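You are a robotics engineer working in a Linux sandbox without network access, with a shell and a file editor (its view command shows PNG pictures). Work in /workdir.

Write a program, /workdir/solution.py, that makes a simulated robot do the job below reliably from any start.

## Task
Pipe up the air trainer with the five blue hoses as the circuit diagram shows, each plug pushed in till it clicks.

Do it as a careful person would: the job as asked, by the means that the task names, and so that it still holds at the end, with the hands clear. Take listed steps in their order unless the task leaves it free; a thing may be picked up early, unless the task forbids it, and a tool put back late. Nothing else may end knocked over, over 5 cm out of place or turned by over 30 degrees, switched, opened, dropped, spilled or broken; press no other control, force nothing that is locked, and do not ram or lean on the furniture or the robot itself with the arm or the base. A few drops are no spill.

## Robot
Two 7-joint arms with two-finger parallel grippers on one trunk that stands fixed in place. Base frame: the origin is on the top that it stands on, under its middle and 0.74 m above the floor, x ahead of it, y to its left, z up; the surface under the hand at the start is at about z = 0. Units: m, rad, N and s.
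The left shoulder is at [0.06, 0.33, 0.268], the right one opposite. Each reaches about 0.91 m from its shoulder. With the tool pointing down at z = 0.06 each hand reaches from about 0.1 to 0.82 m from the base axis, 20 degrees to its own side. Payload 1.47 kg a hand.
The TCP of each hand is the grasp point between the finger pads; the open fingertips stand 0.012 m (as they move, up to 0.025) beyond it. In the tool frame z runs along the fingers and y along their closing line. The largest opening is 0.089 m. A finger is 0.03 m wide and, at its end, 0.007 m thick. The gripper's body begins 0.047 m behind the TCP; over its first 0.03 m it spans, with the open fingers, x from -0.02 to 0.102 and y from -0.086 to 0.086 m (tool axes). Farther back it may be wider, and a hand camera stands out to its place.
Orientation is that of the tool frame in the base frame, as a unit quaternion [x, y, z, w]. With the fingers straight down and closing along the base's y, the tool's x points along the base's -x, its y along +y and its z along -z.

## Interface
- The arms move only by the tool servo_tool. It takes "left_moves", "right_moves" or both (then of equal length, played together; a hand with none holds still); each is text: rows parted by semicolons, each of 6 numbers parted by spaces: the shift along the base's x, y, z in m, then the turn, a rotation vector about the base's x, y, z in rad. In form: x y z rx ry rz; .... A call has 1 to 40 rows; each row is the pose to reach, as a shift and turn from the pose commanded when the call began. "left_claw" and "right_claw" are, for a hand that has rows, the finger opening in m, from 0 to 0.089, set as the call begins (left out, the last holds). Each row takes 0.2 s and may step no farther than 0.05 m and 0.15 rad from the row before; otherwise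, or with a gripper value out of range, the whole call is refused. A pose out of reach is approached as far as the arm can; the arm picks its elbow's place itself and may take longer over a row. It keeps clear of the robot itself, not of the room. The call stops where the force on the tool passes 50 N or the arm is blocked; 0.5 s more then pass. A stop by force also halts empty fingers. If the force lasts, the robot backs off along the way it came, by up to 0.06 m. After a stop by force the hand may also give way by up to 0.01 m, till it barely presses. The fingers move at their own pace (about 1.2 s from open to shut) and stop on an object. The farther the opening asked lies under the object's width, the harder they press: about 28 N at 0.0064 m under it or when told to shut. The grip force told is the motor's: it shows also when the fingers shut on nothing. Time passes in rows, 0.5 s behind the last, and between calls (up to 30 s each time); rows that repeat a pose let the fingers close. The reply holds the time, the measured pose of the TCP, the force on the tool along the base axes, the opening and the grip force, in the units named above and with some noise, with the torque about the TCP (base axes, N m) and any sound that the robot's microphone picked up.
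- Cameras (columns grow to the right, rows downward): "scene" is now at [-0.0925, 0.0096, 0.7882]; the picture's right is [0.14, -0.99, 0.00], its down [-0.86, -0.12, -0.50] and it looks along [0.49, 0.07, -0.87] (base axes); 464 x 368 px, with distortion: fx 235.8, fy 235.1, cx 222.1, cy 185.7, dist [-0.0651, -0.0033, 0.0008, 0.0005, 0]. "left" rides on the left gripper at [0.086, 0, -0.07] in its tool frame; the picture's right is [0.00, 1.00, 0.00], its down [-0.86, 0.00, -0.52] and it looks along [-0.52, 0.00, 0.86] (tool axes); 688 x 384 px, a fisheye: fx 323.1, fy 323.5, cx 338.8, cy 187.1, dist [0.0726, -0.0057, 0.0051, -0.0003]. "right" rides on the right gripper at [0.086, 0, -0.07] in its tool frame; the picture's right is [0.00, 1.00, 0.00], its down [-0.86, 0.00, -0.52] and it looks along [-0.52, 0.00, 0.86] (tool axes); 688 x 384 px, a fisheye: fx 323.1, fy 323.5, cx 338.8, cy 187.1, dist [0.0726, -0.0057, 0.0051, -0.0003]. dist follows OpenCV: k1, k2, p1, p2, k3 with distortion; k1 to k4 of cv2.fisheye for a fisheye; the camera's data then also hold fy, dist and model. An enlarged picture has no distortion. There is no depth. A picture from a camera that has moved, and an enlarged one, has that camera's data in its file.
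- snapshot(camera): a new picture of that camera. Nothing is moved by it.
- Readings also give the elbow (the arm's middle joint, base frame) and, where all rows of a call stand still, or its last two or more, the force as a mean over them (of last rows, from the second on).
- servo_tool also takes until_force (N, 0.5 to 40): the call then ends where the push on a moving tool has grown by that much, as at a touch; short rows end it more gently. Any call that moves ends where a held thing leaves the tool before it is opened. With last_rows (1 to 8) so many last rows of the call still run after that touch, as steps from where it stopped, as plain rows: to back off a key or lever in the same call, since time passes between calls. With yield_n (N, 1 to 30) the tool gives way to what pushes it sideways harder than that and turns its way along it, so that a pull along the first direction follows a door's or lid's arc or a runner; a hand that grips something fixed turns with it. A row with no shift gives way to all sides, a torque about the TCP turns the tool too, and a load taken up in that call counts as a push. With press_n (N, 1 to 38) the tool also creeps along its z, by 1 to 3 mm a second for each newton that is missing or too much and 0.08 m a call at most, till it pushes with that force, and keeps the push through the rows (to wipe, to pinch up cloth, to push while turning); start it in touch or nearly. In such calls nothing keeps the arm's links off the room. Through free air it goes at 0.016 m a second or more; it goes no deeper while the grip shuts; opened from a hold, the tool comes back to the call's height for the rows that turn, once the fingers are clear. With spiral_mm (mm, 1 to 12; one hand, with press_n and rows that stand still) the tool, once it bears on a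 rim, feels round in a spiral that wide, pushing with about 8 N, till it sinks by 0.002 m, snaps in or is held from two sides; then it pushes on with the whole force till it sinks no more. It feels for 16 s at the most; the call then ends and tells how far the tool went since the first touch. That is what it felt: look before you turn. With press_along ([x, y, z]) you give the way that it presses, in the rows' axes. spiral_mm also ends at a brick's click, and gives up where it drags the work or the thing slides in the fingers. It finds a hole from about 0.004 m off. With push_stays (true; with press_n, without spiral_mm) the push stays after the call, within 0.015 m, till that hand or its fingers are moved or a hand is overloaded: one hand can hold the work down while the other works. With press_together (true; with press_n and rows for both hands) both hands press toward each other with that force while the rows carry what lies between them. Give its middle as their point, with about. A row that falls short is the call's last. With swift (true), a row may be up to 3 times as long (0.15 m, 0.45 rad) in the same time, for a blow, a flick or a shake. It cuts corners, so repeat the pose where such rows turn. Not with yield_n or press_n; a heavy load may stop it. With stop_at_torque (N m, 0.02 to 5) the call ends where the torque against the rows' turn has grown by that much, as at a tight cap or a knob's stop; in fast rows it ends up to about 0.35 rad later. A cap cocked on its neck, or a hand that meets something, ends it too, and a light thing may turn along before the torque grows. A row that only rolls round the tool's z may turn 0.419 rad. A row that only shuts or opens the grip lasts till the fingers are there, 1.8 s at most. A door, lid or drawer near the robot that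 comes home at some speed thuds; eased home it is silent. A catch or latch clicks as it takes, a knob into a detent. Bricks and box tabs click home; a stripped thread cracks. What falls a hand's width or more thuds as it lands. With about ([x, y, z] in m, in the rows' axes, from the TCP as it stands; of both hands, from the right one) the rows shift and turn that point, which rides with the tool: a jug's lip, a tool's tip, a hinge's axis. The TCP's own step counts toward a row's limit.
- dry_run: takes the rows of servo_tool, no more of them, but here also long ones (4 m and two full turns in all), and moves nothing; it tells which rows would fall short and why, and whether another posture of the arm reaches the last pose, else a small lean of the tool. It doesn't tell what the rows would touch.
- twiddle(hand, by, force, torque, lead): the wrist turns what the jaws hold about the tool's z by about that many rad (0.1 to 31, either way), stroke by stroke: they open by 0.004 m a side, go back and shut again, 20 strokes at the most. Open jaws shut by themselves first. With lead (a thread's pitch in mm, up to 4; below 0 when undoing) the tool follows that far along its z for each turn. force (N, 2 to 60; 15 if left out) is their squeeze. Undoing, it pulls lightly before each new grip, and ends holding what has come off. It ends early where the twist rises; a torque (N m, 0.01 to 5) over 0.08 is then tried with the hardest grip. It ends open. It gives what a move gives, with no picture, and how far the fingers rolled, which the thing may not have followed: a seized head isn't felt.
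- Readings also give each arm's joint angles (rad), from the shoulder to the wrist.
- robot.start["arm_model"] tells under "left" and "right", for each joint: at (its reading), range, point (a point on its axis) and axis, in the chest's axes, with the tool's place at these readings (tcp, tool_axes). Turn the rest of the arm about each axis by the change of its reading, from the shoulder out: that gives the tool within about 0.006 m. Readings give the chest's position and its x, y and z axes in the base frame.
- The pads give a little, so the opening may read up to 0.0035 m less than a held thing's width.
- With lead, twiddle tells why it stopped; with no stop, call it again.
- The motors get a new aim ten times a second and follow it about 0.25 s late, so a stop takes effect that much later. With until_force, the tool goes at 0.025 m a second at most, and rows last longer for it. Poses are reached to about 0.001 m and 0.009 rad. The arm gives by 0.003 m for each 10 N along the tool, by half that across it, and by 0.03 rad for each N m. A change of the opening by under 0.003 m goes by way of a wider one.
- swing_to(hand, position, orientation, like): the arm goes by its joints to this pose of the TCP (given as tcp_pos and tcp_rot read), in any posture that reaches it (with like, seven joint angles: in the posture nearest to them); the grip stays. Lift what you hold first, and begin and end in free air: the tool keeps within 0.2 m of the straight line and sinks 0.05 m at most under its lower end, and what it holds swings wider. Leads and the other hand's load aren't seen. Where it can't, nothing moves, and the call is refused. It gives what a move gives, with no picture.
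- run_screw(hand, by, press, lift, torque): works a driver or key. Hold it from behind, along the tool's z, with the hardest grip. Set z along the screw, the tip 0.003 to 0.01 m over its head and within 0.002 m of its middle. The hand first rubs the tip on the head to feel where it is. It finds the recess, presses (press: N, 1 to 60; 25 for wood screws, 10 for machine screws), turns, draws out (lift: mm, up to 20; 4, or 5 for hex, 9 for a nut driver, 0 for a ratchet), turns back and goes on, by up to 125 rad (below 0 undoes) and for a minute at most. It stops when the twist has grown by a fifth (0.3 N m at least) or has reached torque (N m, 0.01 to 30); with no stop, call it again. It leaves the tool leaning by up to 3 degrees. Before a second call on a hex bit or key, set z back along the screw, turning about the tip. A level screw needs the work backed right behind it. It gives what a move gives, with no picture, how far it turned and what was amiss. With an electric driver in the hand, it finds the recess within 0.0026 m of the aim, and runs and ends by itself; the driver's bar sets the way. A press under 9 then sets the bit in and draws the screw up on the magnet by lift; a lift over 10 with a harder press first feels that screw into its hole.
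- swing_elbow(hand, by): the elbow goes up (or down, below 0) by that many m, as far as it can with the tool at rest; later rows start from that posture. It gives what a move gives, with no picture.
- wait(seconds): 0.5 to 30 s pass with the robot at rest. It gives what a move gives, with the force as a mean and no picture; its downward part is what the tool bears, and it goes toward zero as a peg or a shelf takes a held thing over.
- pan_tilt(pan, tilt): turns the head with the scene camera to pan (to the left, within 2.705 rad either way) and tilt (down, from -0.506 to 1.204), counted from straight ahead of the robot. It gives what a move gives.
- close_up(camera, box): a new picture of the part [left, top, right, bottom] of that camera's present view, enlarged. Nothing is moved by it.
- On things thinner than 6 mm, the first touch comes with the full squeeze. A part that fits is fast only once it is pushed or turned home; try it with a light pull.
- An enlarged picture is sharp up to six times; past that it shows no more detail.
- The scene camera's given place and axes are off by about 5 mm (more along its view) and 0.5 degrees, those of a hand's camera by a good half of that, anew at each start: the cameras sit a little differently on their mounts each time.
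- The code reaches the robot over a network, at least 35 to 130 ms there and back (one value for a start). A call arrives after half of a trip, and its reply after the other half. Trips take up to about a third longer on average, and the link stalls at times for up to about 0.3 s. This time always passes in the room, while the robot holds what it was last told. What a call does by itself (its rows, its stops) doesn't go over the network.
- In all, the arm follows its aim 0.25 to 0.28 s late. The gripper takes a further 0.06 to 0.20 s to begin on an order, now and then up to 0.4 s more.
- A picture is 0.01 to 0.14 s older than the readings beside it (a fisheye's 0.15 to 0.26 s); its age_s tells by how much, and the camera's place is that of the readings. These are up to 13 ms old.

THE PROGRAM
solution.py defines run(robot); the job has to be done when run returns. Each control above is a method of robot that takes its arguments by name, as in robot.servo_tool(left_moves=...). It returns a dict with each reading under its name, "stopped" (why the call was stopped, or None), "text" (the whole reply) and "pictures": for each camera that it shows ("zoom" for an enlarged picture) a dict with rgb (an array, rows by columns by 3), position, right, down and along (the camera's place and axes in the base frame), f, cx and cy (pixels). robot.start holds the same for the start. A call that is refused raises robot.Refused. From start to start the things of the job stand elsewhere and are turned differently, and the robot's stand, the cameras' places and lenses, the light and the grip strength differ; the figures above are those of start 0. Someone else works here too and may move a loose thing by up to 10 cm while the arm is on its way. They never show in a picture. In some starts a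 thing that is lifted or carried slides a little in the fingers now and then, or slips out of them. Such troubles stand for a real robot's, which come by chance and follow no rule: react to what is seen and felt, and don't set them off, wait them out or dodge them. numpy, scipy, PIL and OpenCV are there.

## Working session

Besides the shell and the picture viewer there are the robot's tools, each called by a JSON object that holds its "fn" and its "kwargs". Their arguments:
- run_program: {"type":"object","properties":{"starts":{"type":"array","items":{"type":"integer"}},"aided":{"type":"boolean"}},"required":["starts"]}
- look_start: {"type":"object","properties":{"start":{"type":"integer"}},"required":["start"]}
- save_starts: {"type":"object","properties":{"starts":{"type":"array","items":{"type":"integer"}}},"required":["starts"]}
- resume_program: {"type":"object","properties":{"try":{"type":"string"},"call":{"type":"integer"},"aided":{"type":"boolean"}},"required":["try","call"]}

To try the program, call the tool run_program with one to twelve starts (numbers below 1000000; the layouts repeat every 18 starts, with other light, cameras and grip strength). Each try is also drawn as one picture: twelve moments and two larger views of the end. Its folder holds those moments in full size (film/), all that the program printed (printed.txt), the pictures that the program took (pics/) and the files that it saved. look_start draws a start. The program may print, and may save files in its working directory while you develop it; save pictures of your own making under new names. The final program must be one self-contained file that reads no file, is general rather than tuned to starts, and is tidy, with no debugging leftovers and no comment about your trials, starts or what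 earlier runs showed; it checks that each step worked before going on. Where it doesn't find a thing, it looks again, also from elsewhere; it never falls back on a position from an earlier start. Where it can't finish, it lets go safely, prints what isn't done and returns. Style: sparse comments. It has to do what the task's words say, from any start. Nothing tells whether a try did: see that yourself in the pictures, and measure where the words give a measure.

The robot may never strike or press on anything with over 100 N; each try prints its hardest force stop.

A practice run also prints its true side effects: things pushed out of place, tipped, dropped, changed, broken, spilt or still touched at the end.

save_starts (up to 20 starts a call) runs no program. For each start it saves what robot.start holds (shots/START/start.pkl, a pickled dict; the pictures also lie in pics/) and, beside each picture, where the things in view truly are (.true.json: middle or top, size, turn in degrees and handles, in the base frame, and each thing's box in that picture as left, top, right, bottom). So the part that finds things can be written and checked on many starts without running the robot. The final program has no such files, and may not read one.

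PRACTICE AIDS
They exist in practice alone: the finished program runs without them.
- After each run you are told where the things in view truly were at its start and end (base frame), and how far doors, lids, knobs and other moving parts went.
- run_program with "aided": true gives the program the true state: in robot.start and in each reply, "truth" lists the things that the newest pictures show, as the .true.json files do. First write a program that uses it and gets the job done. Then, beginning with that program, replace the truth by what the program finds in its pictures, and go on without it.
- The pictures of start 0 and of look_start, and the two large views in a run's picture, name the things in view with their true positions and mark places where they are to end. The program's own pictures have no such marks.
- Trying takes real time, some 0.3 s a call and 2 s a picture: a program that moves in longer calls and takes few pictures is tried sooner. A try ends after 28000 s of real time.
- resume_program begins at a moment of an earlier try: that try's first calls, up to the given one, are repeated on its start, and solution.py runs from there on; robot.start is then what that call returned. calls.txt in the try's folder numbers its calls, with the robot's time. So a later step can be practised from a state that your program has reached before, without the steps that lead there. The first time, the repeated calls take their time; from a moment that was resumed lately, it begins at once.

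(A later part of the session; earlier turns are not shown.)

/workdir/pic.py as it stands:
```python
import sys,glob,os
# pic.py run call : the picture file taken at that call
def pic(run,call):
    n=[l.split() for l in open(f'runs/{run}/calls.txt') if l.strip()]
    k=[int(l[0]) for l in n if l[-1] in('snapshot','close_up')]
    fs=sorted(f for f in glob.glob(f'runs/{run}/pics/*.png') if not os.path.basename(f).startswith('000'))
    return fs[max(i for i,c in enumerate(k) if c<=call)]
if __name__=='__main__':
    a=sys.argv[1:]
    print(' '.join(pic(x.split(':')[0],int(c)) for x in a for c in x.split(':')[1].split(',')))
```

```bash
cd /workdir; sed -n 1,400p src/e_job.py
```

```text
# ---------------------------------------------------------------- the job

# The plug in the tool's frame: across the fingers by its nut, or sticking out of them by its sleeve.
BY_NUT = pose(np.diag([1.0, -1, -1]), [-0.0155, 0, FINGER_END + 0.0006 - PLUG_R])
BY_SLEEVE = pose(turn([0, 0.35 - np.pi / 2, 0]) @ BY_NUT[:3, :3], [0.006, 0, FINGER_END]) @ flat_pose(0.0055, 0, 0)
FLAT = np.array([1.0, 1.0, 0.0])
EMPTY = 0.0009
TRIES, SEARCHES, ROUNDS, LONGEST = 6, 3, 24, 4500

# A hose held by its upright plug: how far aside its other end hangs, and at what height that meets the table.
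# Lowered slowly, the end brushes the table and stops swinging.
HANG_ASIDE, TOUCH_Z, TOUCH_STEP = 0.025, 0.295, 0.0025
TAUT, ARCH = 0.26, 0.19

GENTLY = {"until_force": 6, "step": 0.004}
LEANS = (0, 0.3, -0.3, 0.55, -0.55)
FINGER_ENDS = [[x, y, FINGER_END] for x in (-0.015, 0, 0.015) for y in np.linspace(-0.016, 0.016, 5)]

# A hand's views of the trainer: the aim (ahead, outward), the camera's place from there, and the picture's top.
LOOKS = [(-0.04, 0.0, 0.15, 0.17, np.pi), (0.03, 0.06, -0.11, 0.1, np.pi), (0.02, -0.06, 0.09, 0.1, np.pi),
         (-0.05, 0.0, 0.0, 0.12, -np.pi / 2), (0.0, 0.05, 0.0, -0.02, np.pi / 2)]


def hears(text, sound):
    return any("heard" in line and sound in line for line in text.splitlines())


def is_plug(width):
    return 0.008 < width < 0.0135


def tool_for(plug, grip):
    return plug @ inverse(grip)


def backed(tool, by):
    return shifted(tool, -by * tool[:3, 2])


def upright(point, z, camera_side, grip=BY_SLEEVE):
    """The tool that holds a plug by its sleeve, tip down, over point."""
    return tool_for(pose(axes(heading(camera_side), -UP), [point[0], point[1], z]), grip)


def pinching(tube, flip, lean):
    """The tool with the lowest edge of its fingers' ends at a frame whose x runs along a tube."""
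    return (shifted(tube, UP * 0.003 * abs(lean)) @ flat_pose(0, 0, flip) @ pose(turn([0, lean, 0]), [0, 0, 0])
            @ pose(BY_NUT[:3, :3], [-0.012 * np.sign(lean), 0, FINGER_END]))


def pointing_down(point, z, camera_side):
    """The tool with its fingers' ends at height z over point."""
    return pose(axes(-UP, heading(camera_side)), [point[0], point[1], z + FINGER_END])


def corners(frame, half):
    return carry(frame, [[a * half[0], b * half[1], 0] for a in (-1, 1) for b in (-1, 1)])


def around(frame, size):
    return frame[:3, 3] + size * np.vstack([np.eye(3), -np.eye(3)])


def fan(middle, step, count):
    return [middle + step * k for k in sorted(range(-count, count + 1), key=abs)]


class Loose:
    """A plug that lies on the table, with the course of its hose."""

    def __init__(self, room, tones, plug, all_plugs):
        self.room, self.tones, self.plug, self.course = room, tones, plug, tones.follow(plug)
        self.all_plugs = np.vstack([carry(other, [[-SLEEVE, 0, 0], [0, 0, 0], [TIP, 0, 0]]) for other in all_plugs])
        self.whole = abs(len(self.course) * TRACE_STEP - HOSE_LENGTH) < 0.02
        along, beside = np.arange(0.002, 0.032, 0.002), np.arange(0.0105, 0.019, 0.002)
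        self.hemmed = (tones.clutter(plug, along, [*beside, *-beside])
                       or tones.clutter(plug, along, [-0.005, 0, 0.005], ["hose"]))

    def pinches(self, places):
        """(cost, tool, plug) for pinching the tube at these distances, with the plug as if the tube ran straight."""
        for place, flip, lean in itertools.product(places, (0, np.pi), LEANS):
            i = round(place / TRACE_STEP)
            if i + 2 < len(self.course) and self.room.off_edge(self.course[i]) > 0.015:
                tube = flat_pose(*self.course[i, :2], bearing(self.course[i - 2] - self.course[i + 2]), 0.0003)
                xs = np.linspace(-1, 1, 11) * (0.008 if lean else 0.015)
                crowded = self.tones.clutter(tube, xs, [-0.014, -0.011, -0.008, 0.008, 0.011, 0.014])
                by_plug = np.all(np.abs(carry(inverse(tube), self.all_plugs)) < 0.024, axis=1).any()
                cost = 3 * crowded + 5 * by_plug + 6 * abs(lean) + (not self.whole) + 10 * abs(place - places[0])
                yield cost, pinching(tube, flip, lean), tube @ flat_pose(place + SLEEVE, 0, 0)


class Strand:
    """A hose traced in space, from unseen metres behind its loose plug on, among the points of others."""

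    def __init__(self, room, course, unseen, others):
        self.room, self.course, self.unseen, self.others = room, course, unseen, others

    def pinches(self, places):
        """As for a hose on the table."""
        plugs = plug_top(port_points(self.room.board))
        for place, flip, lean in itertools.product(places, (0, np.pi), LEANS):
            i = round((place - self.unseen) / TRACE_STEP)
            if not 2 <= i < len(self.course) - 2:
                continue
            point, along = self.course[i], unit(self.course[i - 2] - self.course[i + 2])
            tube = flat_pose(*point[:2], bearing(along), point[2])
            tool = pinching(shifted(tube, -UP * 0.008), flip, lean)
            ends = carry(tool, FINGER_ENDS)
            rise = max((self.room.ground(ends) + 0.0003 - ends[:, 2]).max(), 0)
            tool = shifted(tool, UP * rise)
            off_plugs = cKDTree(plugs).query(carry(tool, HAND_BALLS[:, :3]))[0] - HAND_BALLS[:, 3]
            if rise < 0.008 and abs(along[2]) < 0.75 and off_plugs.min() > 0.002:
                others = np.vstack([self.others, self.course[:max(i - 7, 0)], self.course[i + 8:]])
                crowded = np.all(np.abs(carry(inverse(tool), others)) < [0.018, 0.018, 0.028], axis=1).any()
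                cost = 4 * crowded + 3 * abs(lean) + abs(along[2]) + 20 * abs(place - places[0])
                yield cost, tool, tube @ flat_pose(place + SLEEVE, 0, 0)


class Job:
    def __init__(self, robot):
        self.robot, self.readings, self.room = robot, robot.start, None
        self.arms = {name: Arm(self, name) for name in SIDES}
        self.arms["left"].other, self.arms["right"].other = self.arms["right"], self.arms["left"]
        self.wiring, self.plugged, self.first_sight = [], set(), None
        self.strewn = {name: np.zeros((0, 3)) for name in SIDES}
        self.stock = dict.fromkeys(SIDES, 1)
        self.anchor, self.loose_end = None, None
        self.popped, self.searches = False, 0
        self.missed = []

    def call(self, tool, **arguments):
        try:
            reply = getattr(self.robot, tool)(**arguments)
        except self.robot.Refused as refusal:
            dbg("refused", tool, refusal)
            raise Trouble(f"{tool} was refused: {refusal}") from None
        dbg_reply(self, tool, reply)
        if "left_tcp_pos" in reply:
            self.readings = reply
        self.popped |= hears(reply["text"], "pop")
        return reply

    @property
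    def ports(self):
        return dict(zip(PORTS, port_points(self.room.board)))

    def arm_at(self, point):
        return self.arms["left" if point[1] > self.room.board[1, 3] else "right"]

    def home(self, arm):
        y = min(0.40, self.room.left - 0.15) if arm.side > 0 else -0.42
        return pose(axes(-UP, [0, -arm.side, 0]), [0.30, y, 0.40])

    def park(self, arm):
        home = self.home(arm)
        if gap(arm.pose, home)[0] > 0.01:
            arm.travel(home, *[shifted(home, [x, y * arm.side, z]) for z in (0, 0.12) for x in (0, -0.08, 0.1)
                               for y in (0.07, 0.14)])

    # -------- looking round

    def scene_zoom(self, points):
        wide = View(self.call("snapshot", camera="scene")["pictures"]["scene"])
        uv = wide.project(points)
        box = np.clip([uv.min(0), uv.max(0)], 0, wide.rgb.shape[1::-1]).astype(int)
        return View(self.call("close_up", camera="scene", box=box.ravel().tolist())["pictures"]["zoom"])

    def see_table(self):
        self.room = Room(find_table(View(self.call("snapshot", camera="scene")["pictures"]["scene"])))

    def survey(self):
        for arm in self.arms.values():
            here = arm.pose
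            arm.go(shifted(here, [min(0.38 - here[0, 3], 0), 0, 0.40 - here[2, 3]]), claw=0.0)
        for pan, tilt in ((0.0, 1.0), (0.15, 0.85), (-0.15, 0.9), (0.0, 1.15), (0.0, 0.7)):
            self.call("pan_tilt", pan=pan, tilt=tilt)
            try:
                self.see_table()
                for arm in self.arms.values():
                    self.park(arm)
                self.see_table()
            except Trouble:
                continue
            room = self.room
            middle = (room.left + room.right) / 2
            room.board = find_board(self.scene_zoom(corners(flat_pose(0.28, middle, 0, PORT_Z), (0.22, 0.26))),
                                    (0.28, middle))
            guess = flat_pose(room.far - 0.23, middle, 0)
            diagram = read_diagram(self.scene_zoom(corners(diagram_face(guess), (0.19, 0.3))), guess)
            dbg("survey look", pan, tilt, room.board is not None, diagram is not None)
            if room.board is not None and diagram is not None:
                room.card, self.wiring = diagram
                return self.calibrate()
        raise Trouble("the trainer or its diagram is not in view")

    def face(self, arm, spot, offset, top):
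        """Brings the hand's camera to spot + offset, so that spot shows clear of the fingers; False if it cannot."""
        short = 0.2 * np.linalg.norm(offset)
        tools = [looking_from(spot + offset + heading(side) * aside, spot - heading(side) * short, heading(side))
                 for side in fan(top, 0.4, 5) for aside in (0, 0.06)]
        try:
            arm.travel(*tools, margin=0.02)
        except NoWay:
            return False
        return True

    def calibrate(self):
        """Measures the ports' places and the hand cameras' mounts together."""
        middle = self.room.board[:3, 3] + UP * PORT_Z
        sightings = []
        for higher in (0, 0.04, 0.08):
            for arm in self.arms.values():
                out = bearing(middle - arm.chain.shoulder)
                for aside, height, swing in ((0.1, 0.27, 1.7), (0.0, 0.21, 0.0), (-0.1, 0.25, -1.5)):
                    if self.face(arm, middle, np.array([0, aside * arm.side, height + higher]), out + swing * arm.side):
                        view = arm.look(corners(shifted(self.room.board, UP * PORT_Z), (0.1, 0.16)))
                        pixels = sight_ports(view, self.room.board)
                        sightings += [(arm.name, arm.pose, view.picture, pixels)] * (len(pixels) > 2)
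                self.park(arm)
            if all(sum(sighting[0] == name for sighting in sightings) > 1 for name in SIDES):
                board, mounts, miss = fit_survey(sightings, self.room.board)
                dbg("survey", [len(s[3]) for s in sightings], board[:2, 3], bearing(board[:3, 0]), miss)
                if miss < 1:
                    self.room.board = board
                    for name, mount in mounts.items():
                        self.arms[name].mount = mount
                    return
        raise Trouble("the ports could not be measured")

    def watch_trainer(self):
        """With the arms parked: notes where the trainer stands, should it have been moved."""
        view = self.scene_zoom(corners(shifted(self.room.board, UP * PORT_Z), (0.2, 0.28)))
        self.first_sight = self.first_sight or (view, self.room.board)
        board = track_board(*self.first_sight, view, self.room.board)
        if board is not None and np.abs(port_points(board) - port_points(self.room.board)).max() > 0.002:
            dbg("MOVED", board[:2, 3])
            self.room.board = board

    def inspect(self):
        """Looks the trainer over with both hands, and notes the plugs that have come out."""
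        views = []
        for arm in self.arms.values():
            self.park(arm.other)
            for x, out, ahead, aside, top in LOOKS:
                spot = self.room.board[:3, 3] + [x, out * arm.side, 0.07]
                if self.face(arm, spot, np.array([ahead, aside * arm.side, 0.35]), top * arm.side):
                    views.append(arm.look())
        self.park(arm)
        if len(views) < 4:
            raise Trouble("the trainer could not be looked over")
        thicket = Thicket(views)
        out = {name for name in self.plugged if thicket.is_open(self.ports[name])}
        dbg_inspect(self, views, out)
        self.plugged -= out
        if any(out & set(pair) and self.plugged.isdisjoint(pair) for pair in self.wiring):
            self.searches = SEARCHES
        self.popped = False
        return thicket

    def without_finished(self):
        """The trainer's hoses, with those that are plugged in at both ends blotted out."""
        thicket = self.inspect()
        for pair in filter(self.plugged.issuperset, self.wiring):
            thicket.learn(*[self.ports[name] for name in pair])
        return thicket

    def loose_in(self, tones, spot, half):
        room = self.room
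        plugs = [plug for plug in tones.plugs(spot, half)
                 if room.off_board(plug[:3, 3]) > 0 and room.off_edge(plug[:3, 3]) > -0.03]
        found = [Loose(room, tones, plug, plugs) for plug in plugs]
        return [loose for loose in found if len(loose.course) > 5]

    def scan(self, arm, x=0.28, inward=0.22):
        """The plugs that lie on the arm's side of the table; notes where hoses take up room there."""
        y = (self.room.left if arm.side > 0 else self.room.right) - arm.side * inward
        top = UP[[0, 2, 1]] * arm.side
        eye = np.array([x, y, 0.38])
        arm.travel(*[looking_from(eye + [dx, 0, 0], eye * FLAT + [dx, 0, 0], top) for dx in (0, 0.05, 0.1)])
        tones = Tones(arm.look())
        found = self.loose_in(tones, (x + 0.05, y), (0.4, 0.28))
        sheet = Sheet(tones.view, flat_pose(x + 0.05, y, 0, HOSE_R), (0.4, 0.26), 0.003)
        blue = sheet.points[sheet.seen & (tones.read("hose", sheet.points) > 0.7)]
        blue = blue[(self.room.off_edge(blue) > 0) & (self.room.off_board(blue) > 0.02)]
        self.strewn[arm.name] = np.vstack([blue, *[carry(loose.plug, [[-0.01, 0, 0], [TIP, 0, 0]]) for loose in found]])
        self.stock[arm.name] = len(found)
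        dbg("scan", arm.name, len(blue), [(l.plug[:2, 3], round(np.degrees(bearing(l.plug[:3, 0]))), len(l.course), int(l.hemmed)) for l in found])
        return found

    def elbow_room(self, points):
        """How far points on the table lie from hoses, furniture and edges."""
        room = self.room
        hoses = cKDTree(np.vstack([[[9, 9, 9]], *self.strewn.values()])).query(points)[0]
        feet = [np.linalg.norm((points - foot) * FLAT, axis=-1) - 0.07
                for foot in ([-0.02, 0, 0], *[arm.chain.shoulder for arm in self.arms.values()])]
        return np.min([hoses, room.off_board(points), room.off_card(points), room.off_edge(points) - 0.03, *feet], axis=0)

    def forget(self, course):
        """Frees the room of a hose that is lifted, and of its plugs."""
        plugs = [end + unit(end - inner) * far for end, inner in (course[[0, 2]], course[[-1, -3]])
                 for far in (0.02, 0.04)]
        own = cKDTree(np.vstack([course, plugs]))
        self.strewn = {name: points[own.query(points)[0] > 0.012] for name, points in self.strewn.items()}

    # -------- handling

    def reaches(self, arm, tool, margin=0.008):
        """Whether the hand can come down onto tool along its fingers."""
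        return arm.posture(backed(tool, 0.08), tool, margin=margin, with_other=False) is not None

    def pickable(self, arm, plug, margin=0.008):
        return self.reaches(arm, tool_for(plug, BY_NUT), margin)

    def untried(self, tool):
        return all(gap(tool, other)[0] > 0.008 or gap(tool, other)[1] > 0.2 for other in self.missed)

    def hover(self, arm, tool, opening):
        try:
            arm.travel(backed(tool, 0.08), then=[tool])
        except NoWay:
            self.missed.append(tool)
            raise
        arm.move(backed(tool, 0.08), claw=opening, rest=1)

    def close_on(self, arm, tool, plug, least):
        """Comes down onto a hose and grips it."""
        touched = arm.move(backed(tool, 0.003), until_force=6, rest=2)["stopped"]
        if gap(arm.pose, tool)[0] < (0.006 if touched else 0.015):
            arm.move(tool, until_force=6, step=0.001, rest=1)
        short = gap(arm.pose, tool)[0]
        width = arm.grip(0.0) if short < 0.005 else 0.0
        dbg("picked", width, short, carry(inverse(tool), arm.pose[:3, 3]) * 1000)
        if not least < width < 0.0135:
            self.missed.append(tool)
            raise Trouble(f"the {arm.name} fingers missed the hose")
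        arm.held = inverse(tool) @ plug

    def ready(self, arm, found):
        """The one of the plugs found that lies best for a grip by its nut, or None."""
        for loose in sorted(found, key=lambda loose: (loose.hemmed, not loose.whole)):
            if self.untried(tool_for(loose.plug, BY_NUT)) and self.pickable(arm, loose.plug):
                return loose
        return None

    def pick(self, arm, loose):
        """Grips a plug by its nut; False if a close look shows it gone or hemmed in."""
        tool = tool_for(loose.plug, BY_NUT)
        self.hover(arm, tool, 0.024)
        seen = [near for near in self.loose_in(Tones(arm.look(around(loose.plug, 0.07))), tool[:3, 3], (0.05, 0.05))
                if gap(near.plug, loose.plug)[0] < 0.012 and gap(near.plug, loose.plug)[1] < 0.4]
        dbg("pick", arm.name, loose.plug[:2, 3], [(n.plug[:2, 3], np.degrees(bearing(n.plug[:3, 0])), n.hemmed) for n in seen])
        if not seen or seen[0].hemmed:
            self.missed.append(tool)
            arm.move(claw=0.0)
            return False
        self.close_on(arm, tool_for(seen[0].plug, BY_NUT), seen[0].plug, 0.008)
        self.forget(loose.course)
        return True

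    def pinch(self, found, places):
        """Grips the tube of one of the hoses found and lifts it a little; the arm that did, or None."""
        options = [(cost + 10 * max(arm.side * (self.room.board[1, 3] - tool[1, 3]), 0), arm, tool, plug, hose)
                   for hose in found for cost, tool, plug in hose.pinches(places) for arm in self.arms.values()]
        for cost, arm, tool, plug, hose in sorted(options, key=lambda option: option[0]):
            if self.untried(tool) and self.reaches(arm, tool, 0.003):
                dbg("pinch", type(hose).__name__, arm.name, tool[:3, 3], tool[:3, 2], cost, gap(tool, plug)[0])
                self.park(arm.other)
                self.hover(arm, tool, 0.016)
                self.close_on(arm, tool, plug, EMPTY)
                self.missed.append(tool)
                self.forget(hose.course)
                arm.go(backed(tool, 0.05), **GENTLY)
                return arm
        return None

    def lift(self, arm, height, **pace):
        """Raises the fingers to height, and away from the table's edges."""
        room, here = self.room, arm.pose[:3, 3]
        to = np.clip(here, [0.22, room.right + 0.15, height + FINGER_END], [0.55, room.left - 0.15, 1])
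        arm.glide(shifted(arm.pose, UP * min(to[2] - here[2], 0.08)), shifted(arm.pose, to - here), **pace)

    def let_go(self, arm, opening=0.03):
        """Opens the fingers and shuts them above any arch of a hose; where one clings, slips out of it sideways."""
        arm.held = arm.leash = None
        top = FINGER_END + ARCH + PLUG_TOP * (self.room.off_board(arm.pose[:3, 3]) < 0.1)
        for aside in (0, np.pi, np.pi / 2, -np.pi / 2, 0):
            arm.grip(opening)
            rises = [shifted(arm.pose, UP * by) for by in np.linspace(max(top - arm.pose[2, 3], 0.02), 0.02, 6)]
            raised = next((frame for frame in rises if arm.spares_wall(frame, arm.joints)), rises[-1])
            if not arm.move(raised, until_force=4)["stopped"]:
                if arm.grip(0.0) < EMPTY:
                    return
                dbg("CAUGHT", arm.width)
                arm.grip(opening)
            dbg_snag(self, arm, aside)
            arm.move(shifted(arm.pose, -UP * 0.005), until_force=4)
            arm.move(shifted(arm.pose, heading(bearing(arm.pose[:3, 0]) + aside) * 0.07), until_force=4)
        raise Trouble(f"a hose clings to the {arm.name} hand")

    def lay_out(self, arm):
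```

```bash
cd /workdir; sed -n 400,770p src/e_job.py; cat src/f_run.py
```

```text
    def lay_out(self, arm):
        """Trails a hose that the hand holds into a free lane, so that its plugs lie ready."""
        place = max(arm.overhang - SLEEVE, 0)
        hang, across = max(place, HOSE_LENGTH - place) + 0.015, place > 0.05
        room, lanes = self.room, []
        by_trainer = room.off_board(arm.pose[:3, 3]) < 0.1
        over = 0.12 if by_trainer else 0.04
        self.lift(arm, hang + over, **GENTLY)
        if by_trainer:
            aside = np.clip(room.board[1, 3] + arm.side * 0.3, -0.35, 0.35) - arm.pose[1, 3]
            arm.glide(shifted(arm.pose, [0, aside, 0]), **GENTLY)
        for x, out, way in itertools.product(np.arange(0.2, 0.66, 0.03), np.arange(0.24, 0.52, 0.03),
                                             np.arange(0, 2 * np.pi, np.pi / 6)):
            start = np.array([x, room.board[1, 3] + arm.side * out, 0])
            wide = heading(way + np.pi / 2) * (0.04 if across else 0.01)
            lanes.append((way, [start + heading(way) * ahead + wide * side
                                for ahead in np.linspace(-0.02, hang * 0.8, 6) for side in (-1, 0, 1)]))
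        free = self.elbow_room(np.array([lane for _, lane in lanes]))
        score = np.minimum(free[:, :6].min(1), 0.07) + 0.5 * np.minimum(free.min(1), 0.04)
        for i in np.argsort(-score)[:400]:
            way, lane = lanes[i]
            if not all(self.pickable(arm, flat_pose(*spot[:2], way + np.pi, PLUG_R), 0.02) for spot in lane[0:6:2]):
                continue
            for side in (way + np.pi / 2, way - np.pi / 2) if across else (way,):
                start = lane[1] + heading(way) * 0.02
                top, low, touch = (pointing_down(start, hang + more, side) for more in (over, 0.02, -0.03))
                end = pointing_down(start + heading(way) * hang * 0.85, 0.03, side)
                path = [touch, shifted(between(touch, end, 0.6), UP * 0.02), end]
                after = [*path, shifted(end, -UP * 0.03), shifted(end, UP * 0.12)]
                if arm.posture(top, *after, margin=0.008) is not None:
                    dbg("lane", start, np.degrees(way), score[i])
                    arm.travel(top, then=after)
                    arm.go(low, rest=4)
                    arm.go(touch, step=TOUCH_STEP)
                    arm.go(*path[1:], step=0.02)
                    return self.set_down(arm)
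        raise Trouble("there is no room to lay the hose")

    def lay_beside(self, arm):
        """Lays the end of the half-plugged hose that the hand holds beside the trainer."""
        anchor, out = self.ports[self.anchor], max(0.27 - arm.overhang, 0.04)
        arm.leash, high = None, 0.09 + 0.7 * out
        rise = anchor * FLAT + UP * (high + FINGER_END) - arm.pose[:3, 3]
        if rise[2] > 0.02:
            arm.glide(shifted(arm.pose, rise * [0.6, 0.6, 1]), **GENTLY)
        for picker, askew in itertools.product((arm, arm.other), (0.6, 1.8, 3.0)):
            for _, way, _ in itertools.islice(self.landings(picker, [self.anchor], [TAUT]), 8):
                for side in fan(way if arm.held[0, 0] > 0 else way + np.pi, askew / 2, 2):
                    path = [pointing_down(anchor + heading(way) * out * share, z, side)
                            for share, z in ((0.45, high), (0.85, 0.1 + 0.3 * out), (1, 0.1))]
                    half = between(arm.pose, path[0], 0.5)
                    for midway in (half, pose(turn(UP * np.pi) @ half[:3, :3], half[:3, 3])):
                        if arm.is_free([midway, *path], arm.joints, min(arm.clearance(arm.joints) - 0.003, 0)):
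                            dbg("lay beside", arm.name, way, out, wrap(side - way), arm.held[0, 0])
                            arm.go(midway, *path, until_force=6, step=0.015)
                            self.loose_end = anchor * FLAT + heading(way) * TAUT
                            return self.set_down(arm)
        raise Trouble("there is no room to lay the hose's loose end")

    def set_down(self, arm):
        """Lowers the fingers to the table, or as near to the trainer as is safe, and lets go."""
        balls = carry(arm.pose, HAND_BALLS[:, :3])
        drops = [drop for drop in np.arange(arm.pose[2, 3] - FINGER_END - 0.003, 0, -0.005)
                 if self.room.clearance(balls - UP * drop, HAND_BALLS[:, 3], PLATE_Z) > 0.012]
        arm.move(shifted(arm.pose, -UP * max(drops, default=0)), until_force=4, step=0.004)
        self.let_go(arm)

    def meet(self, giver, spots, ways):
        """Brings the giver's plug to one of the spots, and the other hand behind it."""
        taker = giver.other
        for way, spot in itertools.product(ways, spots):
            plug = pose(turn(UP * way) @ turn([0, 0.52, 0]), spot)
            taken, given = tool_for(plug, BY_SLEEVE), tool_for(plug, BY_NUT)
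            paths = {giver: [given, backed(given, 0.08)], taker: [backed(taken, 0.07), taken]}
            if all(arm.posture(*path, margin=0.02, with_other=False) is not None for arm, path in paths.items()):
                with contextlib.suppress(NoWay):
                    for arm, path in paths.items():
                        arm.travel(path[0])
                    return
        raise Trouble("there is no room to pass the plug")

    def hand_over(self, giver, spots, ways):
        taker = giver.other
        self.meet(giver, spots, ways)
        for _ in range(3):
            plug = giver.pose @ BY_NUT
            taker.move(backed(tool_for(plug, BY_SLEEVE), 0.07), claw=0.03, rest=2)
            if not is_plug(giver.width):
                break
            views = [arm.look(around(plug, 0.035)) for arm in (giver, taker)]
            seen, score = fit_held(views, plug)
            dbg_held(self, "before", views, plug, seen, score)
            offset = inverse(plug) @ seen
            if score < 1.2 and np.linalg.norm(offset[:3, 3]) > 0.004:
                raise Trouble("the plug has turned in the fingers")
            # The taker follows the plug only as far as leaves room for the giver's hand.
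            too_deep, too_steep = max(offset[0, 3], 0), max(turn_of(offset[:3, :3])[1] - 0.1, 0)
            tool = tool_for(seen @ pose(turn([0, -too_steep, 0]), [-too_deep, 0, 0]), BY_SLEEVE)
            taker.go(backed(tool, 0.03), rest=2)
            taker.go(backed(tool, 0.002), until_force=6, rest=1)
            taker.settle_on(tool)
            width = taker.grip(0.0)
            dbg("taken", width, carry(inverse(tool), taker.pose[:3, 3]) * 1000)
            if is_plug(width):
                taker.held, taker.leash = inverse(tool) @ seen, giver.leash
                giver.held = giver.leash = None
                giver.grip(0.03)
                giver.go(backed(giver.pose, 0.08))
                giver.move(claw=0.0)
                return self.park(giver)
            taker.grip(0.03)
        raise Trouble("the plug did not pass from hand to hand")

    def push_in(self, arm, port, camera_side):
        """Pushes the held plug down into a port, feeling for the mouth if need be; whether it clicked."""
        push = arm.move(upright(port, SEATED_Z - 0.006, camera_side, arm.held), until_force=14, step=0.004)
        dbg_push("pushed", arm, port, push)
        for _ in range(2):
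            if hears(push["text"], "snap") or not is_plug(arm.width):
                break
            height = (arm.pose @ arm.held)[2, 3]
            if height > SEATED_Z + 0.007:
                push = arm.move(rest=3, press_n=22, spiral_mm=4, press_along=[0, 0, -1])
            elif height > SEATED_Z - 0.004:
                push = arm.move(shifted(arm.pose, -UP * 0.01), until_force=22, step=0.002)
            dbg_push("again", arm, port, push)
        return hears(push["text"], "snap")

    def insert(self, arm, name, camera_side):
        port = self.ports[name]
        hover = upright(port, PORT_Z + TIP + 0.008, camera_side, arm.held)
        for _ in range(3):
            arm.go(hover, rest=2)
            arm.settle_on(hover)
            if self.push_in(arm, port, camera_side):
                arm.move(shifted(arm.pose, -UP * 0.008), until_force=12, step=0.002)
                dbg_push("insert " + name, arm, port, None)
                self.plugged.add(name)
                self.anchor = name if self.anchor is None else None
                return self.let_go(arm, 0.024)
            arm.move(shifted(arm.pose, UP * 0.03), step=0.01)
            if not is_plug(arm.width):
                break
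        self.searches = 1
        raise Trouble(f"the plug did not click into {name}")

    def landings(self, arm, names, distances):
        """(port, way, distance) for a hose's loose end to lie beside the trainer, ready for the arm; best first."""
        options = []
        for name, way, far in itertools.product(names, arm.side * np.arange(0.4, 2.9, 0.1), distances):
            rests = min(far, TAUT)
            strip = self.ports[name] * FLAT + heading(way) * np.array([[rests - 0.03], [far], [far + 0.04]])
            free, off = self.elbow_room(strip).min(), self.room.off_board(strip[0])
            if off > 0.01:
                awkward = 0.3 * (TAUT - rests) + 0.04 * max(abs(way) - 1.7, 0)
                options.append((min(free, 0.05) + 0.2 * min(off, 0.1) - awkward, name, way, far))
        for score, name, way, far in sorted(options, key=lambda option: -option[0]):
            spots = [self.ports[name] + heading(way + aside) * min(far, TAUT) for aside in (-0.12, 0.12)]
            if all(self.pickable(arm, flat_pose(*spot[:2], way, PLUG_R), 0.012) for spot in spots):
                dbg_landing(name, way, far, score)
                yield name, way, far

    def approach(self, arm, pair):
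        """(port, camera side, path) for the arm to land a hose's loose end and bring its plug over a port."""
        for count in (1, 3):
            for name, way, far in itertools.islice(self.landings(arm, pair, (0.28, 0.25, 0.22, 0.19)), 12 * count):
                port = self.ports[name]
                for side in fan(way + np.pi, 0.35, count):
                    over = port + heading(way) * (far + HANG_ASIDE) + heading(side) * HANG_ASIDE
                    path = [upright(over, TOUCH_Z + more, side) for more in (0.125, 0.025, -0.03)]
                    path += [upright(port, z, side) for z in (max(0.4 - far, 0.135), SEATED_Z)]
                    if arm.posture(*path) is not None:
                        dbg("approach", arm.name, name, way, far, wrap(side - way - np.pi), STATE["landing"])
                        self.loose_end = port * FLAT + heading(way) * min(far, TAUT)
                        return name, side, path
        raise Trouble("there is no room for the hose's loose end")

    def fetch(self, giver):
        """Picks up a plug on the giver's side, first of a hose that may slide off the table; False if none is in reach."""
        for _ in range(TRIES + 3):
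            self.park(giver.other)
            found = self.scan(giver) or self.scan(giver, 0.5, 0.3)
            for group in ([loose for loose in found if self.room.off_edge(loose.course).min() < 0.01], found):
                loose = self.ready(giver, group)
                arm = giver if loose else self.pinch(group, fan(HOSE_LENGTH / 2, TRACE_STEP, 27))
                if arm is not None:
                    break
            else:
                return False
            if loose is None:
                self.lay_out(arm)
            elif self.pick(giver, loose):
                self.stock[giver.name] -= 2
                return True
        raise Trouble("no plug came to lie ready")

    def first_end(self, pair):
        middle = np.mean([PORTS[name][1] for name in pair])
        for giver in sorted(self.arms.values(), key=lambda arm: (self.stock[arm.name] <= 0, arm.side * middle)):
            taker = giver.other
            self.park(giver)
            self.scan(taker)
            if self.fetch(giver):
                break
        else:
            self.searches = SEARCHES
            self.missed.clear()
            raise Trouble("no loose hose lies within reach")
        self.lift(giver, HOSE_LENGTH + 0.04, step=0.03)
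        y = np.clip(self.room.board[1, 3] + giver.side * 0.25, -0.25, 0.25)
        spots = [[x, y - giver.side * inward, z] for z in (0.5, 0.44) for inward in (0, 0.05, 0.1) for x in (0.33, 0.38)]
        self.hand_over(giver, spots, fan(giver.side * 1.4, 0.3, 2))
        name, side, path = self.approach(taker, pair)
        taker.travel(shifted(path[0], UP * 0.08), shifted(path[0], UP * 0.04), path[0], then=path)
        taker.go(*path[:2], rest=4)
        taker.go(path[2], step=TOUCH_STEP)
        taker.go(path[3], step=0.02)
        self.insert(taker, name, side)

    def find_loose_end(self):
        """The half-plugged hose's other end, if it lies on the table about where it is thought to."""
        if self.loose_end is None or self.room.off_board(self.loose_end) == 0:
            return None
        way, arm = bearing(self.loose_end - self.ports[self.anchor]), self.arm_at(self.loose_end)
        spot = self.loose_end - heading(way) * 0.07
        self.park(arm.other)
        for height, top in ((0.3, way - arm.side * np.pi / 2), (0.36, np.pi)):
            if self.face(arm, spot, UP * height, top):
                found = {np.linalg.norm(loose.plug[:3, 3] - self.loose_end): loose
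                         for loose in self.loose_in(Tones(arm.look()), spot, (0.25, 0.25))
                         if self.room.off_board(loose.course).min() == 0}
                dbg("loose end", list(found))
                if min(found, default=1) < 0.11:
                    return found[min(found)]
        return None

    def trace_loose_end(self):
        """The half-plugged hose's course in space."""
        thicket = self.without_finished()
        if self.anchor not in self.plugged:
            raise Trouble(f"the plug has come out of {self.anchor}")
        course = thicket.leaving(self.ports[self.anchor])
        dbg("traced", len(course), course[0], dbg_true(self, pose(np.eye(3), course[0])))
        self.loose_end = course[0] * FLAT
        return Strand(self.room, course, HOSE_LENGTH - (len(course) - 1) * TRACE_STEP, thicket.known)

    def take_loose_end(self):
        """Picks up the half-plugged hose's other plug, first laying it ready if need be; the arm that holds it."""
        places = np.arange(0.03, 0.29, 0.01)
        for _ in range(TRIES):
            loose, strand = self.find_loose_end(), None
            if loose is None:
                strand = self.trace_loose_end()
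                loose = self.find_loose_end()
            if loose is not None:
                arm = self.arm_at(loose.plug[:3, 3])
                self.park(arm.other)
                if self.ready(arm, [loose]):
                    if self.pick(arm, loose):
                        return arm
                    continue
            arm = (loose and self.pinch([loose], places[:10])) or self.pinch([strand or self.trace_loose_end()], places)
            if arm is None:
                self.missed.clear()
                raise Trouble("the hose's loose end is out of reach")
            self.lay_beside(arm)
        raise Trouble("the hose's loose end did not come to lie ready")

    def second_end(self, name):
        anchor, port = self.ports[self.anchor], self.ports[name]
        giver = self.take_loose_end()
        taker = giver.other
        way = bearing(giver.pose[:3, 3] - anchor)
        giver.go(shifted(giver.pose, UP * 0.12 - heading(way) * 0.02), step=0.03)
        giver.leash = anchor + UP * 0.04
        spots = [anchor * FLAT + heading(way) * out + UP * 0.22 for out in (0.18, 0.14, 0.1)]
        self.hand_over(giver, spots, fan(way, 0.3, 3))
        for side in fan(bearing(self.room.board[:3, 0]), 0.3, 8):
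            above, seated = (upright(port, z, side) for z in (0.19, SEATED_Z))
            if taker.posture(above, seated, margin=0.008) is not None:
                break
        else:
            raise Trouble(f"{name} is out of reach")
        taker.travel(above, then=[seated])
        self.insert(taker, name, side)

    def connect(self, pair):
        anchor = next(filter(self.plugged.__contains__, pair), None)
        if anchor != self.anchor:
            self.anchor, self.loose_end = anchor, None
        if anchor is None:
            self.first_end(pair)
        self.second_end(next(name for name in pair if name != self.anchor))

    def clear_trainer(self):
        """Searches the trainer for a hose that has fallen onto it, and takes that off."""
        self.searches -= 1
        thicket = self.without_finished()
        course = thicket.stray(self.room.board, [self.ports[name] for name in self.plugged])
        dbg("stray", None if course is None else (len(course), course[0], course[-1]))
        if course is not None:
            self.anchor = None
            strand = Strand(self.room, course, (HOSE_LENGTH - len(course) * TRACE_STEP) / 2, thicket.known)
            arm = self.pinch([strand], fan(HOSE_LENGTH / 2, 0.01, 15))
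            if arm is not None:
                self.lay_out(arm)
                self.park(arm)
        self.searches = 0

    def withdraw(self, arm):
        """Puts down what the hand holds and brings it clear."""
        if arm.held is None:
            if gap(arm.pose, self.home(arm))[0] > 0.01:
                self.let_go(arm, min(arm.width + 0.008, 0.03))
        elif arm.width > EMPTY:
            with contextlib.suppress(Trouble):
                self.lay_out(arm) if self.anchor is None else self.lay_beside(arm)
        if arm.held is not None and arm.width > EMPTY:
            self.set_down(arm)
        elif arm.held is not None:
            if self.anchor is None and self.room.off_board(arm.pose[:3, 3]) < 0.2:
                self.searches = SEARCHES
            self.let_go(arm)
        self.park(arm)

    def empty_first(self):
        return sorted(self.arms.values(), key=lambda arm: arm.held is not None)

    def pipe_up(self):
        # From the near left on, so that the arcs of earlier hoses are out of the way of later ones.
        order = sorted(self.wiring, key=lambda pair: np.add(*[PORTS[name] for name in pair]) @ [1, -0.1])
        troubled, setbacks = False, collections.Counter()
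        for _ in range(ROUNDS):
            try:
                for arm in self.empty_first():
                    self.withdraw(arm) if troubled else self.park(arm)
                troubled = False
                self.watch_trainer()
                if self.searches:
                    self.clear_trainer()
                elif self.popped or len(self.plugged) == len(PORTS):
                    self.inspect()
                undone = [pair for pair in order if not self.plugged.issuperset(pair)]
                if not undone:
                    return
                if self.readings["time_s"] > LONGEST:
                    break
                self.connect(min(undone, key=self.plugged.isdisjoint))
            except Trouble as trouble:
                dbg("TROUBLE", trouble)
                setback = (str(trouble), len(self.plugged))
                setbacks[setback] += 1
                if setbacks[setback] > 3:
                    raise
                print(f"Trying again: {trouble}.")
                troubled = True
        raise Trouble("too many tries failed")

    def leave(self):
        for arm in self.empty_first() if self.room else ():
            with contextlib.suppress(Trouble):
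                self.withdraw(arm)


def run(robot):
    job = Job(robot)
    try:
        job.survey()
        dbg_save(job)
        job.pipe_up()
    except Trouble as trouble:
        dbg("GIVE UP", trouble)
        job.leave()
        empty = ", ".join(name for name in PORTS if name not in job.plugged)
        print(f"Not done: {trouble}. " + (f"Without a plug: {empty}." if empty else "The plugs are unchecked."))
    else:
        print("All five hoses have clicked in at both ends.")
```

```bash
cd /workdir; cat t27.py; echo ------; cat t29.py; echo ------; cat t30.py; echo -----; cat mock.sh; echo ----; cat t9.py; echo; cat ed.py; cat lg.sh; ls runs | tail -15
```

```text
# replays the planned inspection swings of a run's layout
import sys
exec(open('sim0.py').read())
dbg=lambda *a:0
def job_of(run):
    s=int(run.split('start')[1])%18
    job,th=setup(s); d=pickle.load(open(f'runs/{run}/survey.pkl','rb'))
    job.room=Room(d['table']); job.room.board=d['board']; job.room.card=d['card']; job.wiring=d['wiring']
    for a in job.arms.values(): a.mount=d['mounts'][a.name]; put(a,job.home(a),a.posture(job.home(a),with_other=False))
    return job
if __name__=='__main__':
    np.set_printoptions(precision=2,suppress=True,linewidth=200)
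    job=job_of(sys.argv[1]); print(job.room.left)
    def sw(self,t,q):
        print(self.name,t[:3,3],q,np.array([job.room.left-self.chain.elbow_y(x) for x in np.linspace(self.joints,q,7)]))
        put(self,t,q); return True
    Arm.swing=sw
    arm=job.arms['left']
    for x, out, ahead, aside, top in LOOKS:
        spot = job.room.board[:3, 3] + [x, out * arm.side, 0.07]
        job.face(arm, spot, np.array([ahead, aside * arm.side, 0.35]), top * arm.side)
    job.park(arm)
------
__name__='x'
exec(open('t27.py').read())
np.set_printoptions(precision=3,suppress=True,linewidth=200)
job=job_of('032_start76'); print(job.room.left,job.room.card[:2,3])
anchor=job.ports['cylinder B']; way=bearing(np.array([0.4,-0.383])-anchor[:2]); print(anchor,way)
giver=job.arms['right']; taker=giver.other
def why(arm,path):
    out=[]
    q0=arm.chain.posture(path[0])
    if q0 is None: return 'unreach'
    for q in arm.postures(path[0]):
        q2=arm.chain.solve(path[1],q)
        out.append((round(arm.clearance(q,with_other=False),3), None if q2 is None else round(arm.clearance(q2,with_other=False),3)))
    return str([(float(a),b and float(b)) for a,b in out[:3]])
for w in fan(way,0.3,3):
  for out in (0.18,0.1,0.03):
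    spot=anchor*FLAT+heading(way)*out+UP*0.22
    plug = pose(turn(UP * w) @ turn([0, 0.52, 0]), spot)
    taken, given = tool_for(plug, BY_SLEEVE), tool_for(plug, BY_NUT)
    print(round(w,2),out,'giver',why(giver,[given, backed(given, 0.08)]),'taker',why(taker,[backed(taken, 0.07), taken]))
------
__name__='x'
exec(open('t27.py').read())
np.set_printoptions(precision=3,suppress=True,linewidth=200)
job=job_of('032_start76'); arm=job.arms['right']
for f in sys.argv[1:]:
    t=Tones(View(load(f)))
    for l in job.loose_in(t,(0.39,-0.33),(0.25,0.25)):
        tool=tool_for(l.plug,BY_NUT); qs=list(arm.postures(backed(tool,0.08)))
        print(f[-14:],l.plug[:2,3],round(np.degrees(bearing(l.plug[:3,0]))),len(l.course),l.hemmed,job.pickable(arm,l.plug),[(round(arm.clearance(q,with_other=False),3)) for q in qs[:2]], qs and (lambda q:q is not None and round(arm.clearance(q,with_other=False),3))(arm.chain.solve(tool,qs[0])))
-----
(timeout 550 python3 t9.py 0 18 > tmp/o1.txt 2>&1 &  timeout 550 python3 t9.py 18 36 > tmp/o2.txt 2>&1; wait); grep -c approach tmp/o1.txt tmp/o2.txt; grep -hE "^k|TROUBLE|slow|Error" tmp/o1.txt tmp/o2.txt | grep -B1 -E "TROUBLE|slow|Error" | head -24; grep -h approach tmp/o[12].txt | awk '{print $(NF-2)"/"$(NF-1)}' | sort | uniq -c | xargs; date
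----
# kinematic mock of the whole job over sampled board poses
import sys
exec(open('sim0.py').read())
STATE={}
V=int(sys.argv[3]) if len(sys.argv)>3 else 0
def dbg(*a):
    if V or a[0]=='approach': print('    ',*[np.round(x,3) if isinstance(x,(np.ndarray,float)) else x for x in a if not isinstance(x,list)])
def dbg_landing(*a): STATE['landing']=a[-1]
def dbg_held(*a): pass
dbg_push=dbg_snag=dbg_held
def mv(self,*frames,claw=None,**o):
    if frames:
        q=self.joints
        for f in subdivide([self.pose,*frames]):
            q=self.chain.solve(f,q)
            if q is None:
                import traceback; raise Trouble('unreachable '+' '.join(f'{x.name}:{x.lineno}' for x in traceback.extract_stack()[1:-1])+str(f[:3,3].round(3))+str(self.joints.round(2)))
        put(self,frames[-1],q)
    if claw is not None: self.job.readings[self.name+'_grip_width']=0 if claw==0 and 'let_go' in [sys._getframe(i).f_code.co_name for i in range(4)] else max(claw,0.012)
    return {'stopped':None,'text':'heard: snap'}
Arm.move=mv
Arm.swing=lambda self,t,q: put(self,t,q) or True
Arm.look=lambda self,points=None: None
fit_held=lambda views,plug:(plug,2)
low=[1,'']
def note(self,q):
    import traceback
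    v=self.off_wall(self.chain.elbow_y(q))
    if v<low[0]: low[:]=v,' '.join(x.name for x in traceback.extract_stack()[1:-2])
def mv2(self,*frames,claw=None,**o):
    q=self.joints
    for f in subdivide([self.pose,*frames]):
        q=self.chain.solve(f,q)
        if q is None: break
        note(self,q)
    return mv(self,*frames,claw=claw,**o)
def sw(self,t,q):
    for x in np.linspace(self.joints,q,12): note(self,x)
    put(self,t,q); return True
Arm.move=mv2; Arm.swing=sw
PAIRS=[('supply P2','button valve P'),('main valve X','button valve A'),('supply P1','main valve P'),('cylinder A','main valve A'),('cylinder B','main valve B')]
class L: pass
def lo(plug):
    l=L(); l.plug=plug; l.hemmed=False; l.whole=True; return l
def fetch(self,giver):
    if self.n[giver.name]==0: return False
    self.n[giver.name]-=1; self.stock[giver.name]=2*self.n[giver.name]
    T=pointing_down([0.35,self.room.board[1,3]+giver.side*0.4],0,-giver.side*1.57); put(giver,T,giver.posture(T,margin=0)); giver.grip(0); return True
Job.fetch=fetch; Job.scan=lambda self,arm:None
def fle(self):
    a=self.ports[self.anchor]*FLAT; way=bearing(self.loose_end-a)
    spot=a+heading(way)*0.19; arm=self.arms["left" if spot[1] > self.room.board[1,3] else "right"]
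    self.park(arm.other)
    if not self.face(arm, spot, UP * 0.3, way - arm.side * np.pi / 2): print('TROUBLE no face')
    p=a+heading(way+rng.normal()*0.08)*0.265
    return lo(flat_pose(*p[:2],way+rng.normal()*0.2,PLUG_R))
Job.find_loose_end=fle
def pick(self,arm,loose):
    tool=tool_for(loose.plug,BY_NUT); arm.travel(backed(tool,0.08),then=[tool]); arm.go(tool); arm.held=BY_NUT; arm.grip(0); return True
Job.pick=pick
def pinch(self,*a): raise Trouble('not pickable')
Job.pinch=pinch
for k in range(int(sys.argv[1]),int(sys.argv[2])):
    rng=np.random.default_rng(k); s=k%18
    job,th=setup(s); m=job.room; d=(rng.uniform(0.46,0.52)-m.left)*(k%2 and k>=18); m.left+=d; m.right+=d; m.card[1,3]+=d; low[:]=1,''; mid=(m.left+m.right)/2; m.near=m.far-0.8
    m.board=flat_pose(m.far-0.23-rng.uniform(0.13,0.22),mid+rng.uniform(-0.04,0.04),rng.choice([-1,1])*rng.uniform(0.1,0.35))
    job.n={'left':2,'right':3}
    pts=np.array([[*c[:2],0] for t in th if t['name']=='air hose' and 'corners' in t for c in t['corners']]+[t['centre'] for t in th if t['name']=='hose plug'])+[0,d,0]
    job.strewn={'left':pts[pts[:,1]>mid],'right':pts[pts[:,1]<mid]}
    put(job.arms['left'],job.home(job.arms['left']),job.arms['left'].posture(job.home(job.arms['left'])))
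    print('k',k,round(m.left,2),m.board[:2,3].round(3),round(bearing(m.board[:3,0]),2),flush=True)
    for pair in PAIRS:
        t=time.time()
        try:
            job.connect(pair)
        except Trouble as e:
            print('  TROUBLE',pair,e); job.anchor=None
        for a in job.arms.values(): a.held=a.leash=None; job.park(a)
        if time.time()-t>5: print('  slow',round(time.time()-t))
    if low[0]<-0.003: print('  TROUBLE wall',low)

def sub(f,a,b,n=1):
    s=open(f).read(); assert s.count(a)>=1,(f,a); open(f,'w').write(s.replace(a,b) if n==0 else s.replace(a,b,n))
def cut(f,a,b,new):
    s=open(f).read(); i=s.index(a); j=s.index(b,i) if b else len(s); open(f,'w').write(s[:i]+new+s[j:])
A,B,C,D,E,F=['src/'+n+'.py' for n in ('a_base','b_arm','c_board','d_plugs','e_job','f_run')]
#!/bin/bash
# lg.sh run : compact log
grep -vE "held hover|pushed|picked|taken|force on the tool changed|survey" runs/$1/log.txt | sed -E 's/\(\(?\[/[/g; s/(0\.[0-9]{3})[0-9]/\1/g; s/\)\)?//g; s/true rel. fit:/T/' | cut -c1-${2:-150}
031_start63
031_start64
031_start65
032_start66
032_start67
032_start68
032_start69
032_start70
032_start71
032_start75
032_start76
032_start77
032_start79
032_start80
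032_start82
```

```bash
cd /workdir; bash lg.sh 032_start76 170 | tail -60; cat sim0.py
```

```text
#543 insert cylinder B right [-0.122 -0.104 8.6523] [-1.6 -0.6 0.9] Q [0.27 -0.02 0.42 2.47 -0.37 0.92 -0.79] [-0.03 0.06 0.]
#549 loose end (0.014
#553 pick right [0.397 -0.402] [0.396 -0.404], -85.2935, False
#570 TROUBLE there is no room to pass the plug
#571 lay beside right -1.4 0.253 0. 1.
#579 track 0.893 [0. 0.] 0.
#582 loose end (0.028
#586 pick right [0.402 -0.378] [0.403 -0.380], -52.5274, False
#601 TROUBLE there is no room to pass the plug
#602 lay beside right -1.4 0.253 0. 1.
#610 track 0.893 [0. 0.] 0.
#613 loose end (0.024
#617 pick right [0.401 -0.383] [0.401 -0.383], -39.2834, False
#632 TROUBLE there is no room to pass the plug
#633 lay beside right -1.4 0.253 0. 1.
#641 track 0.894 [0. 0.] 0.
#644 loose end (0.025
#644 pinch Loose right [0.375 -0.338 0.024] [0. 0. -1.] 1.1 0.064
#652 lay beside right -1.4 0.21 0. 1.
#660 loose end (0.043
#660 pinch Loose right [0.358 -0.324 0.024] [0. 0. -1.] 1.4 0.093
#668 lay beside right -1.4 0.18 0. 1.
#676 loose end (0.054
#676 pinch Loose right [0.387 -0.298 0.028] [0.179 0.234 -0.955] 3.3 0.107
#684 lay beside right -1.4 0.158 0. 0.955
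#692 loose end (0.088
#692 pinch Loose right [0.343 -0.315 0.024] [0. 0. -1.] 1.2 0.074
#697 TROUBLE the right fingers missed the hose
#703 track 0.894 [0. 0.] 0.
#706 loose end (0.082
#706 pinch Loose right [0.372 -0.346 0.024] [0. 0. -1.] 1.1 0.064
#714 lay beside right -1.4 0.21 0. 1.
#722 loose end (0.053
#722 pinch Loose right [0.350 -0.346 0.024] [0. 0. -1.] 1.1 0.064
#730 lay beside right -1.4 0.21 0. 1.
#738 loose end (0.055
#738 pinch Loose right [0.348 -0.345 0.024] [0. 0. -1.] 1.1 0.064
#746 lay beside right -1.4 0.21 -3.1416 -1.
#754 loose end (0.051
#754 pinch Loose right [0.342 -0.337 0.024] [0. 0. -1.] 1.2 0.074
#762 lay beside right -1.4 0.2 0. 1.
#770 loose end (0.048
#770 pinch Loose right [0.344 -0.331 0.024] [0. 0. -1.] 1.3 0.083
#778 lay beside right -1.4 0.19 -3.1416 -1.
#786 loose end (0.064
#786 pinch Loose right [0.342 -0.324 0.024] [0. 0. -1.] 1.3 0.083
#794 lay beside right -1.4 0.19 0. 1.
#799 TROUBLE the hose's loose end did not come to lie ready
#805 track 0.893 [0. 0.] 0.
#808 loose end (0.052
#808 pinch Loose right [0.363 -0.353 0.024] [0. 0. -1.] 1. 0.055
#816 lay beside right -1.4 0.22 0. 1.
#824 loose end (0.028
#824 pinch Loose right [0.382 -0.364 0.024] [0. 0. -1.] 1. 0.055
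#832 lay beside right -1.4 0.22 0. 1.
#840 loose end (0.016
#844 pick right [0.421 -0.395] [0.420 -0.396], -39.7371, False
#859 TROUBLE there is no room to pass the plug
#859 GIVE UP there is no room to pass the plug
#860 lay beside right -1.4 0.253 0. 1.
import pickle,time,json,glob
for f in sorted(glob.glob('src/[a-e]_*.py')): exec(open(f).read())
class R: pass
def truth(s):
    T={}
    out=[]
    for c in ('scene','left','right'):
        for t in json.load(open(f'shots/{s}/pics/000_{c}.true.json'))['things']:
            if not any(o['name']==t['name'] and o['centre']==t['centre'] for o in out): out.append(t)
    return out
def setup(s):
    r=R(); r.start=pickle.load(open(f'shots/{s}/start.pkl','rb'))
    job=Job(r); m=job.room=Room(find_table(View(r.start['pictures']['scene']))); job.readings=dict(r.start)
    th=truth(s)
    b=[t for t in th if t['name']=='air trainer']
    c=[t for t in th if t['name']=='circuit diagram']
    mid=(m.left+m.right)/2
    m.board=flat_pose(*b[0]['centre'][:2],wrap(np.radians(b[0]['yaw']+90))) if b else find_board(View(r.start['pictures']['scene']),(0.3,mid),least=4)
    m.card=flat_pose(c[0]['centre'][0]-0.0945,c[0]['centre'][1],0) if c else flat_pose(m.far-0.23,mid,0)
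    for a in job.arms.values(): put(a,job.home(a))
    return job,th
def put(a,T,q=None):
    q=a.chain.posture(T) if q is None else q
    a.job.readings[a.name+'_joint angles']=q; a.job.readings[a.name+'_tcp_pos']=T[:3,3]; a.job.readings[a.name+'_tcp_rot']=Rotation.from_matrix(T[:3,:3]).as_quat()

from PIL import Image
from pic import pic
import re,os
def load(path):
    path=path[:-4]; d=json.load(open(path+'.json')); d['rgb']=np.asarray(Image.open(path+'.png').convert('RGB')); return d
def hovers(pattern):
    for d in sorted(glob.glob(f'runs/{pattern}')):
        run=os.path.basename(d)
        for l in open(d+'/log.txt'):
            m=re.match(r'#(\d+) pick (\w+) \[(\S+) (\S+)\]',l)
            if m: yield run,int(m[1]),np.array([float(m[3]),float(m[4])])
```

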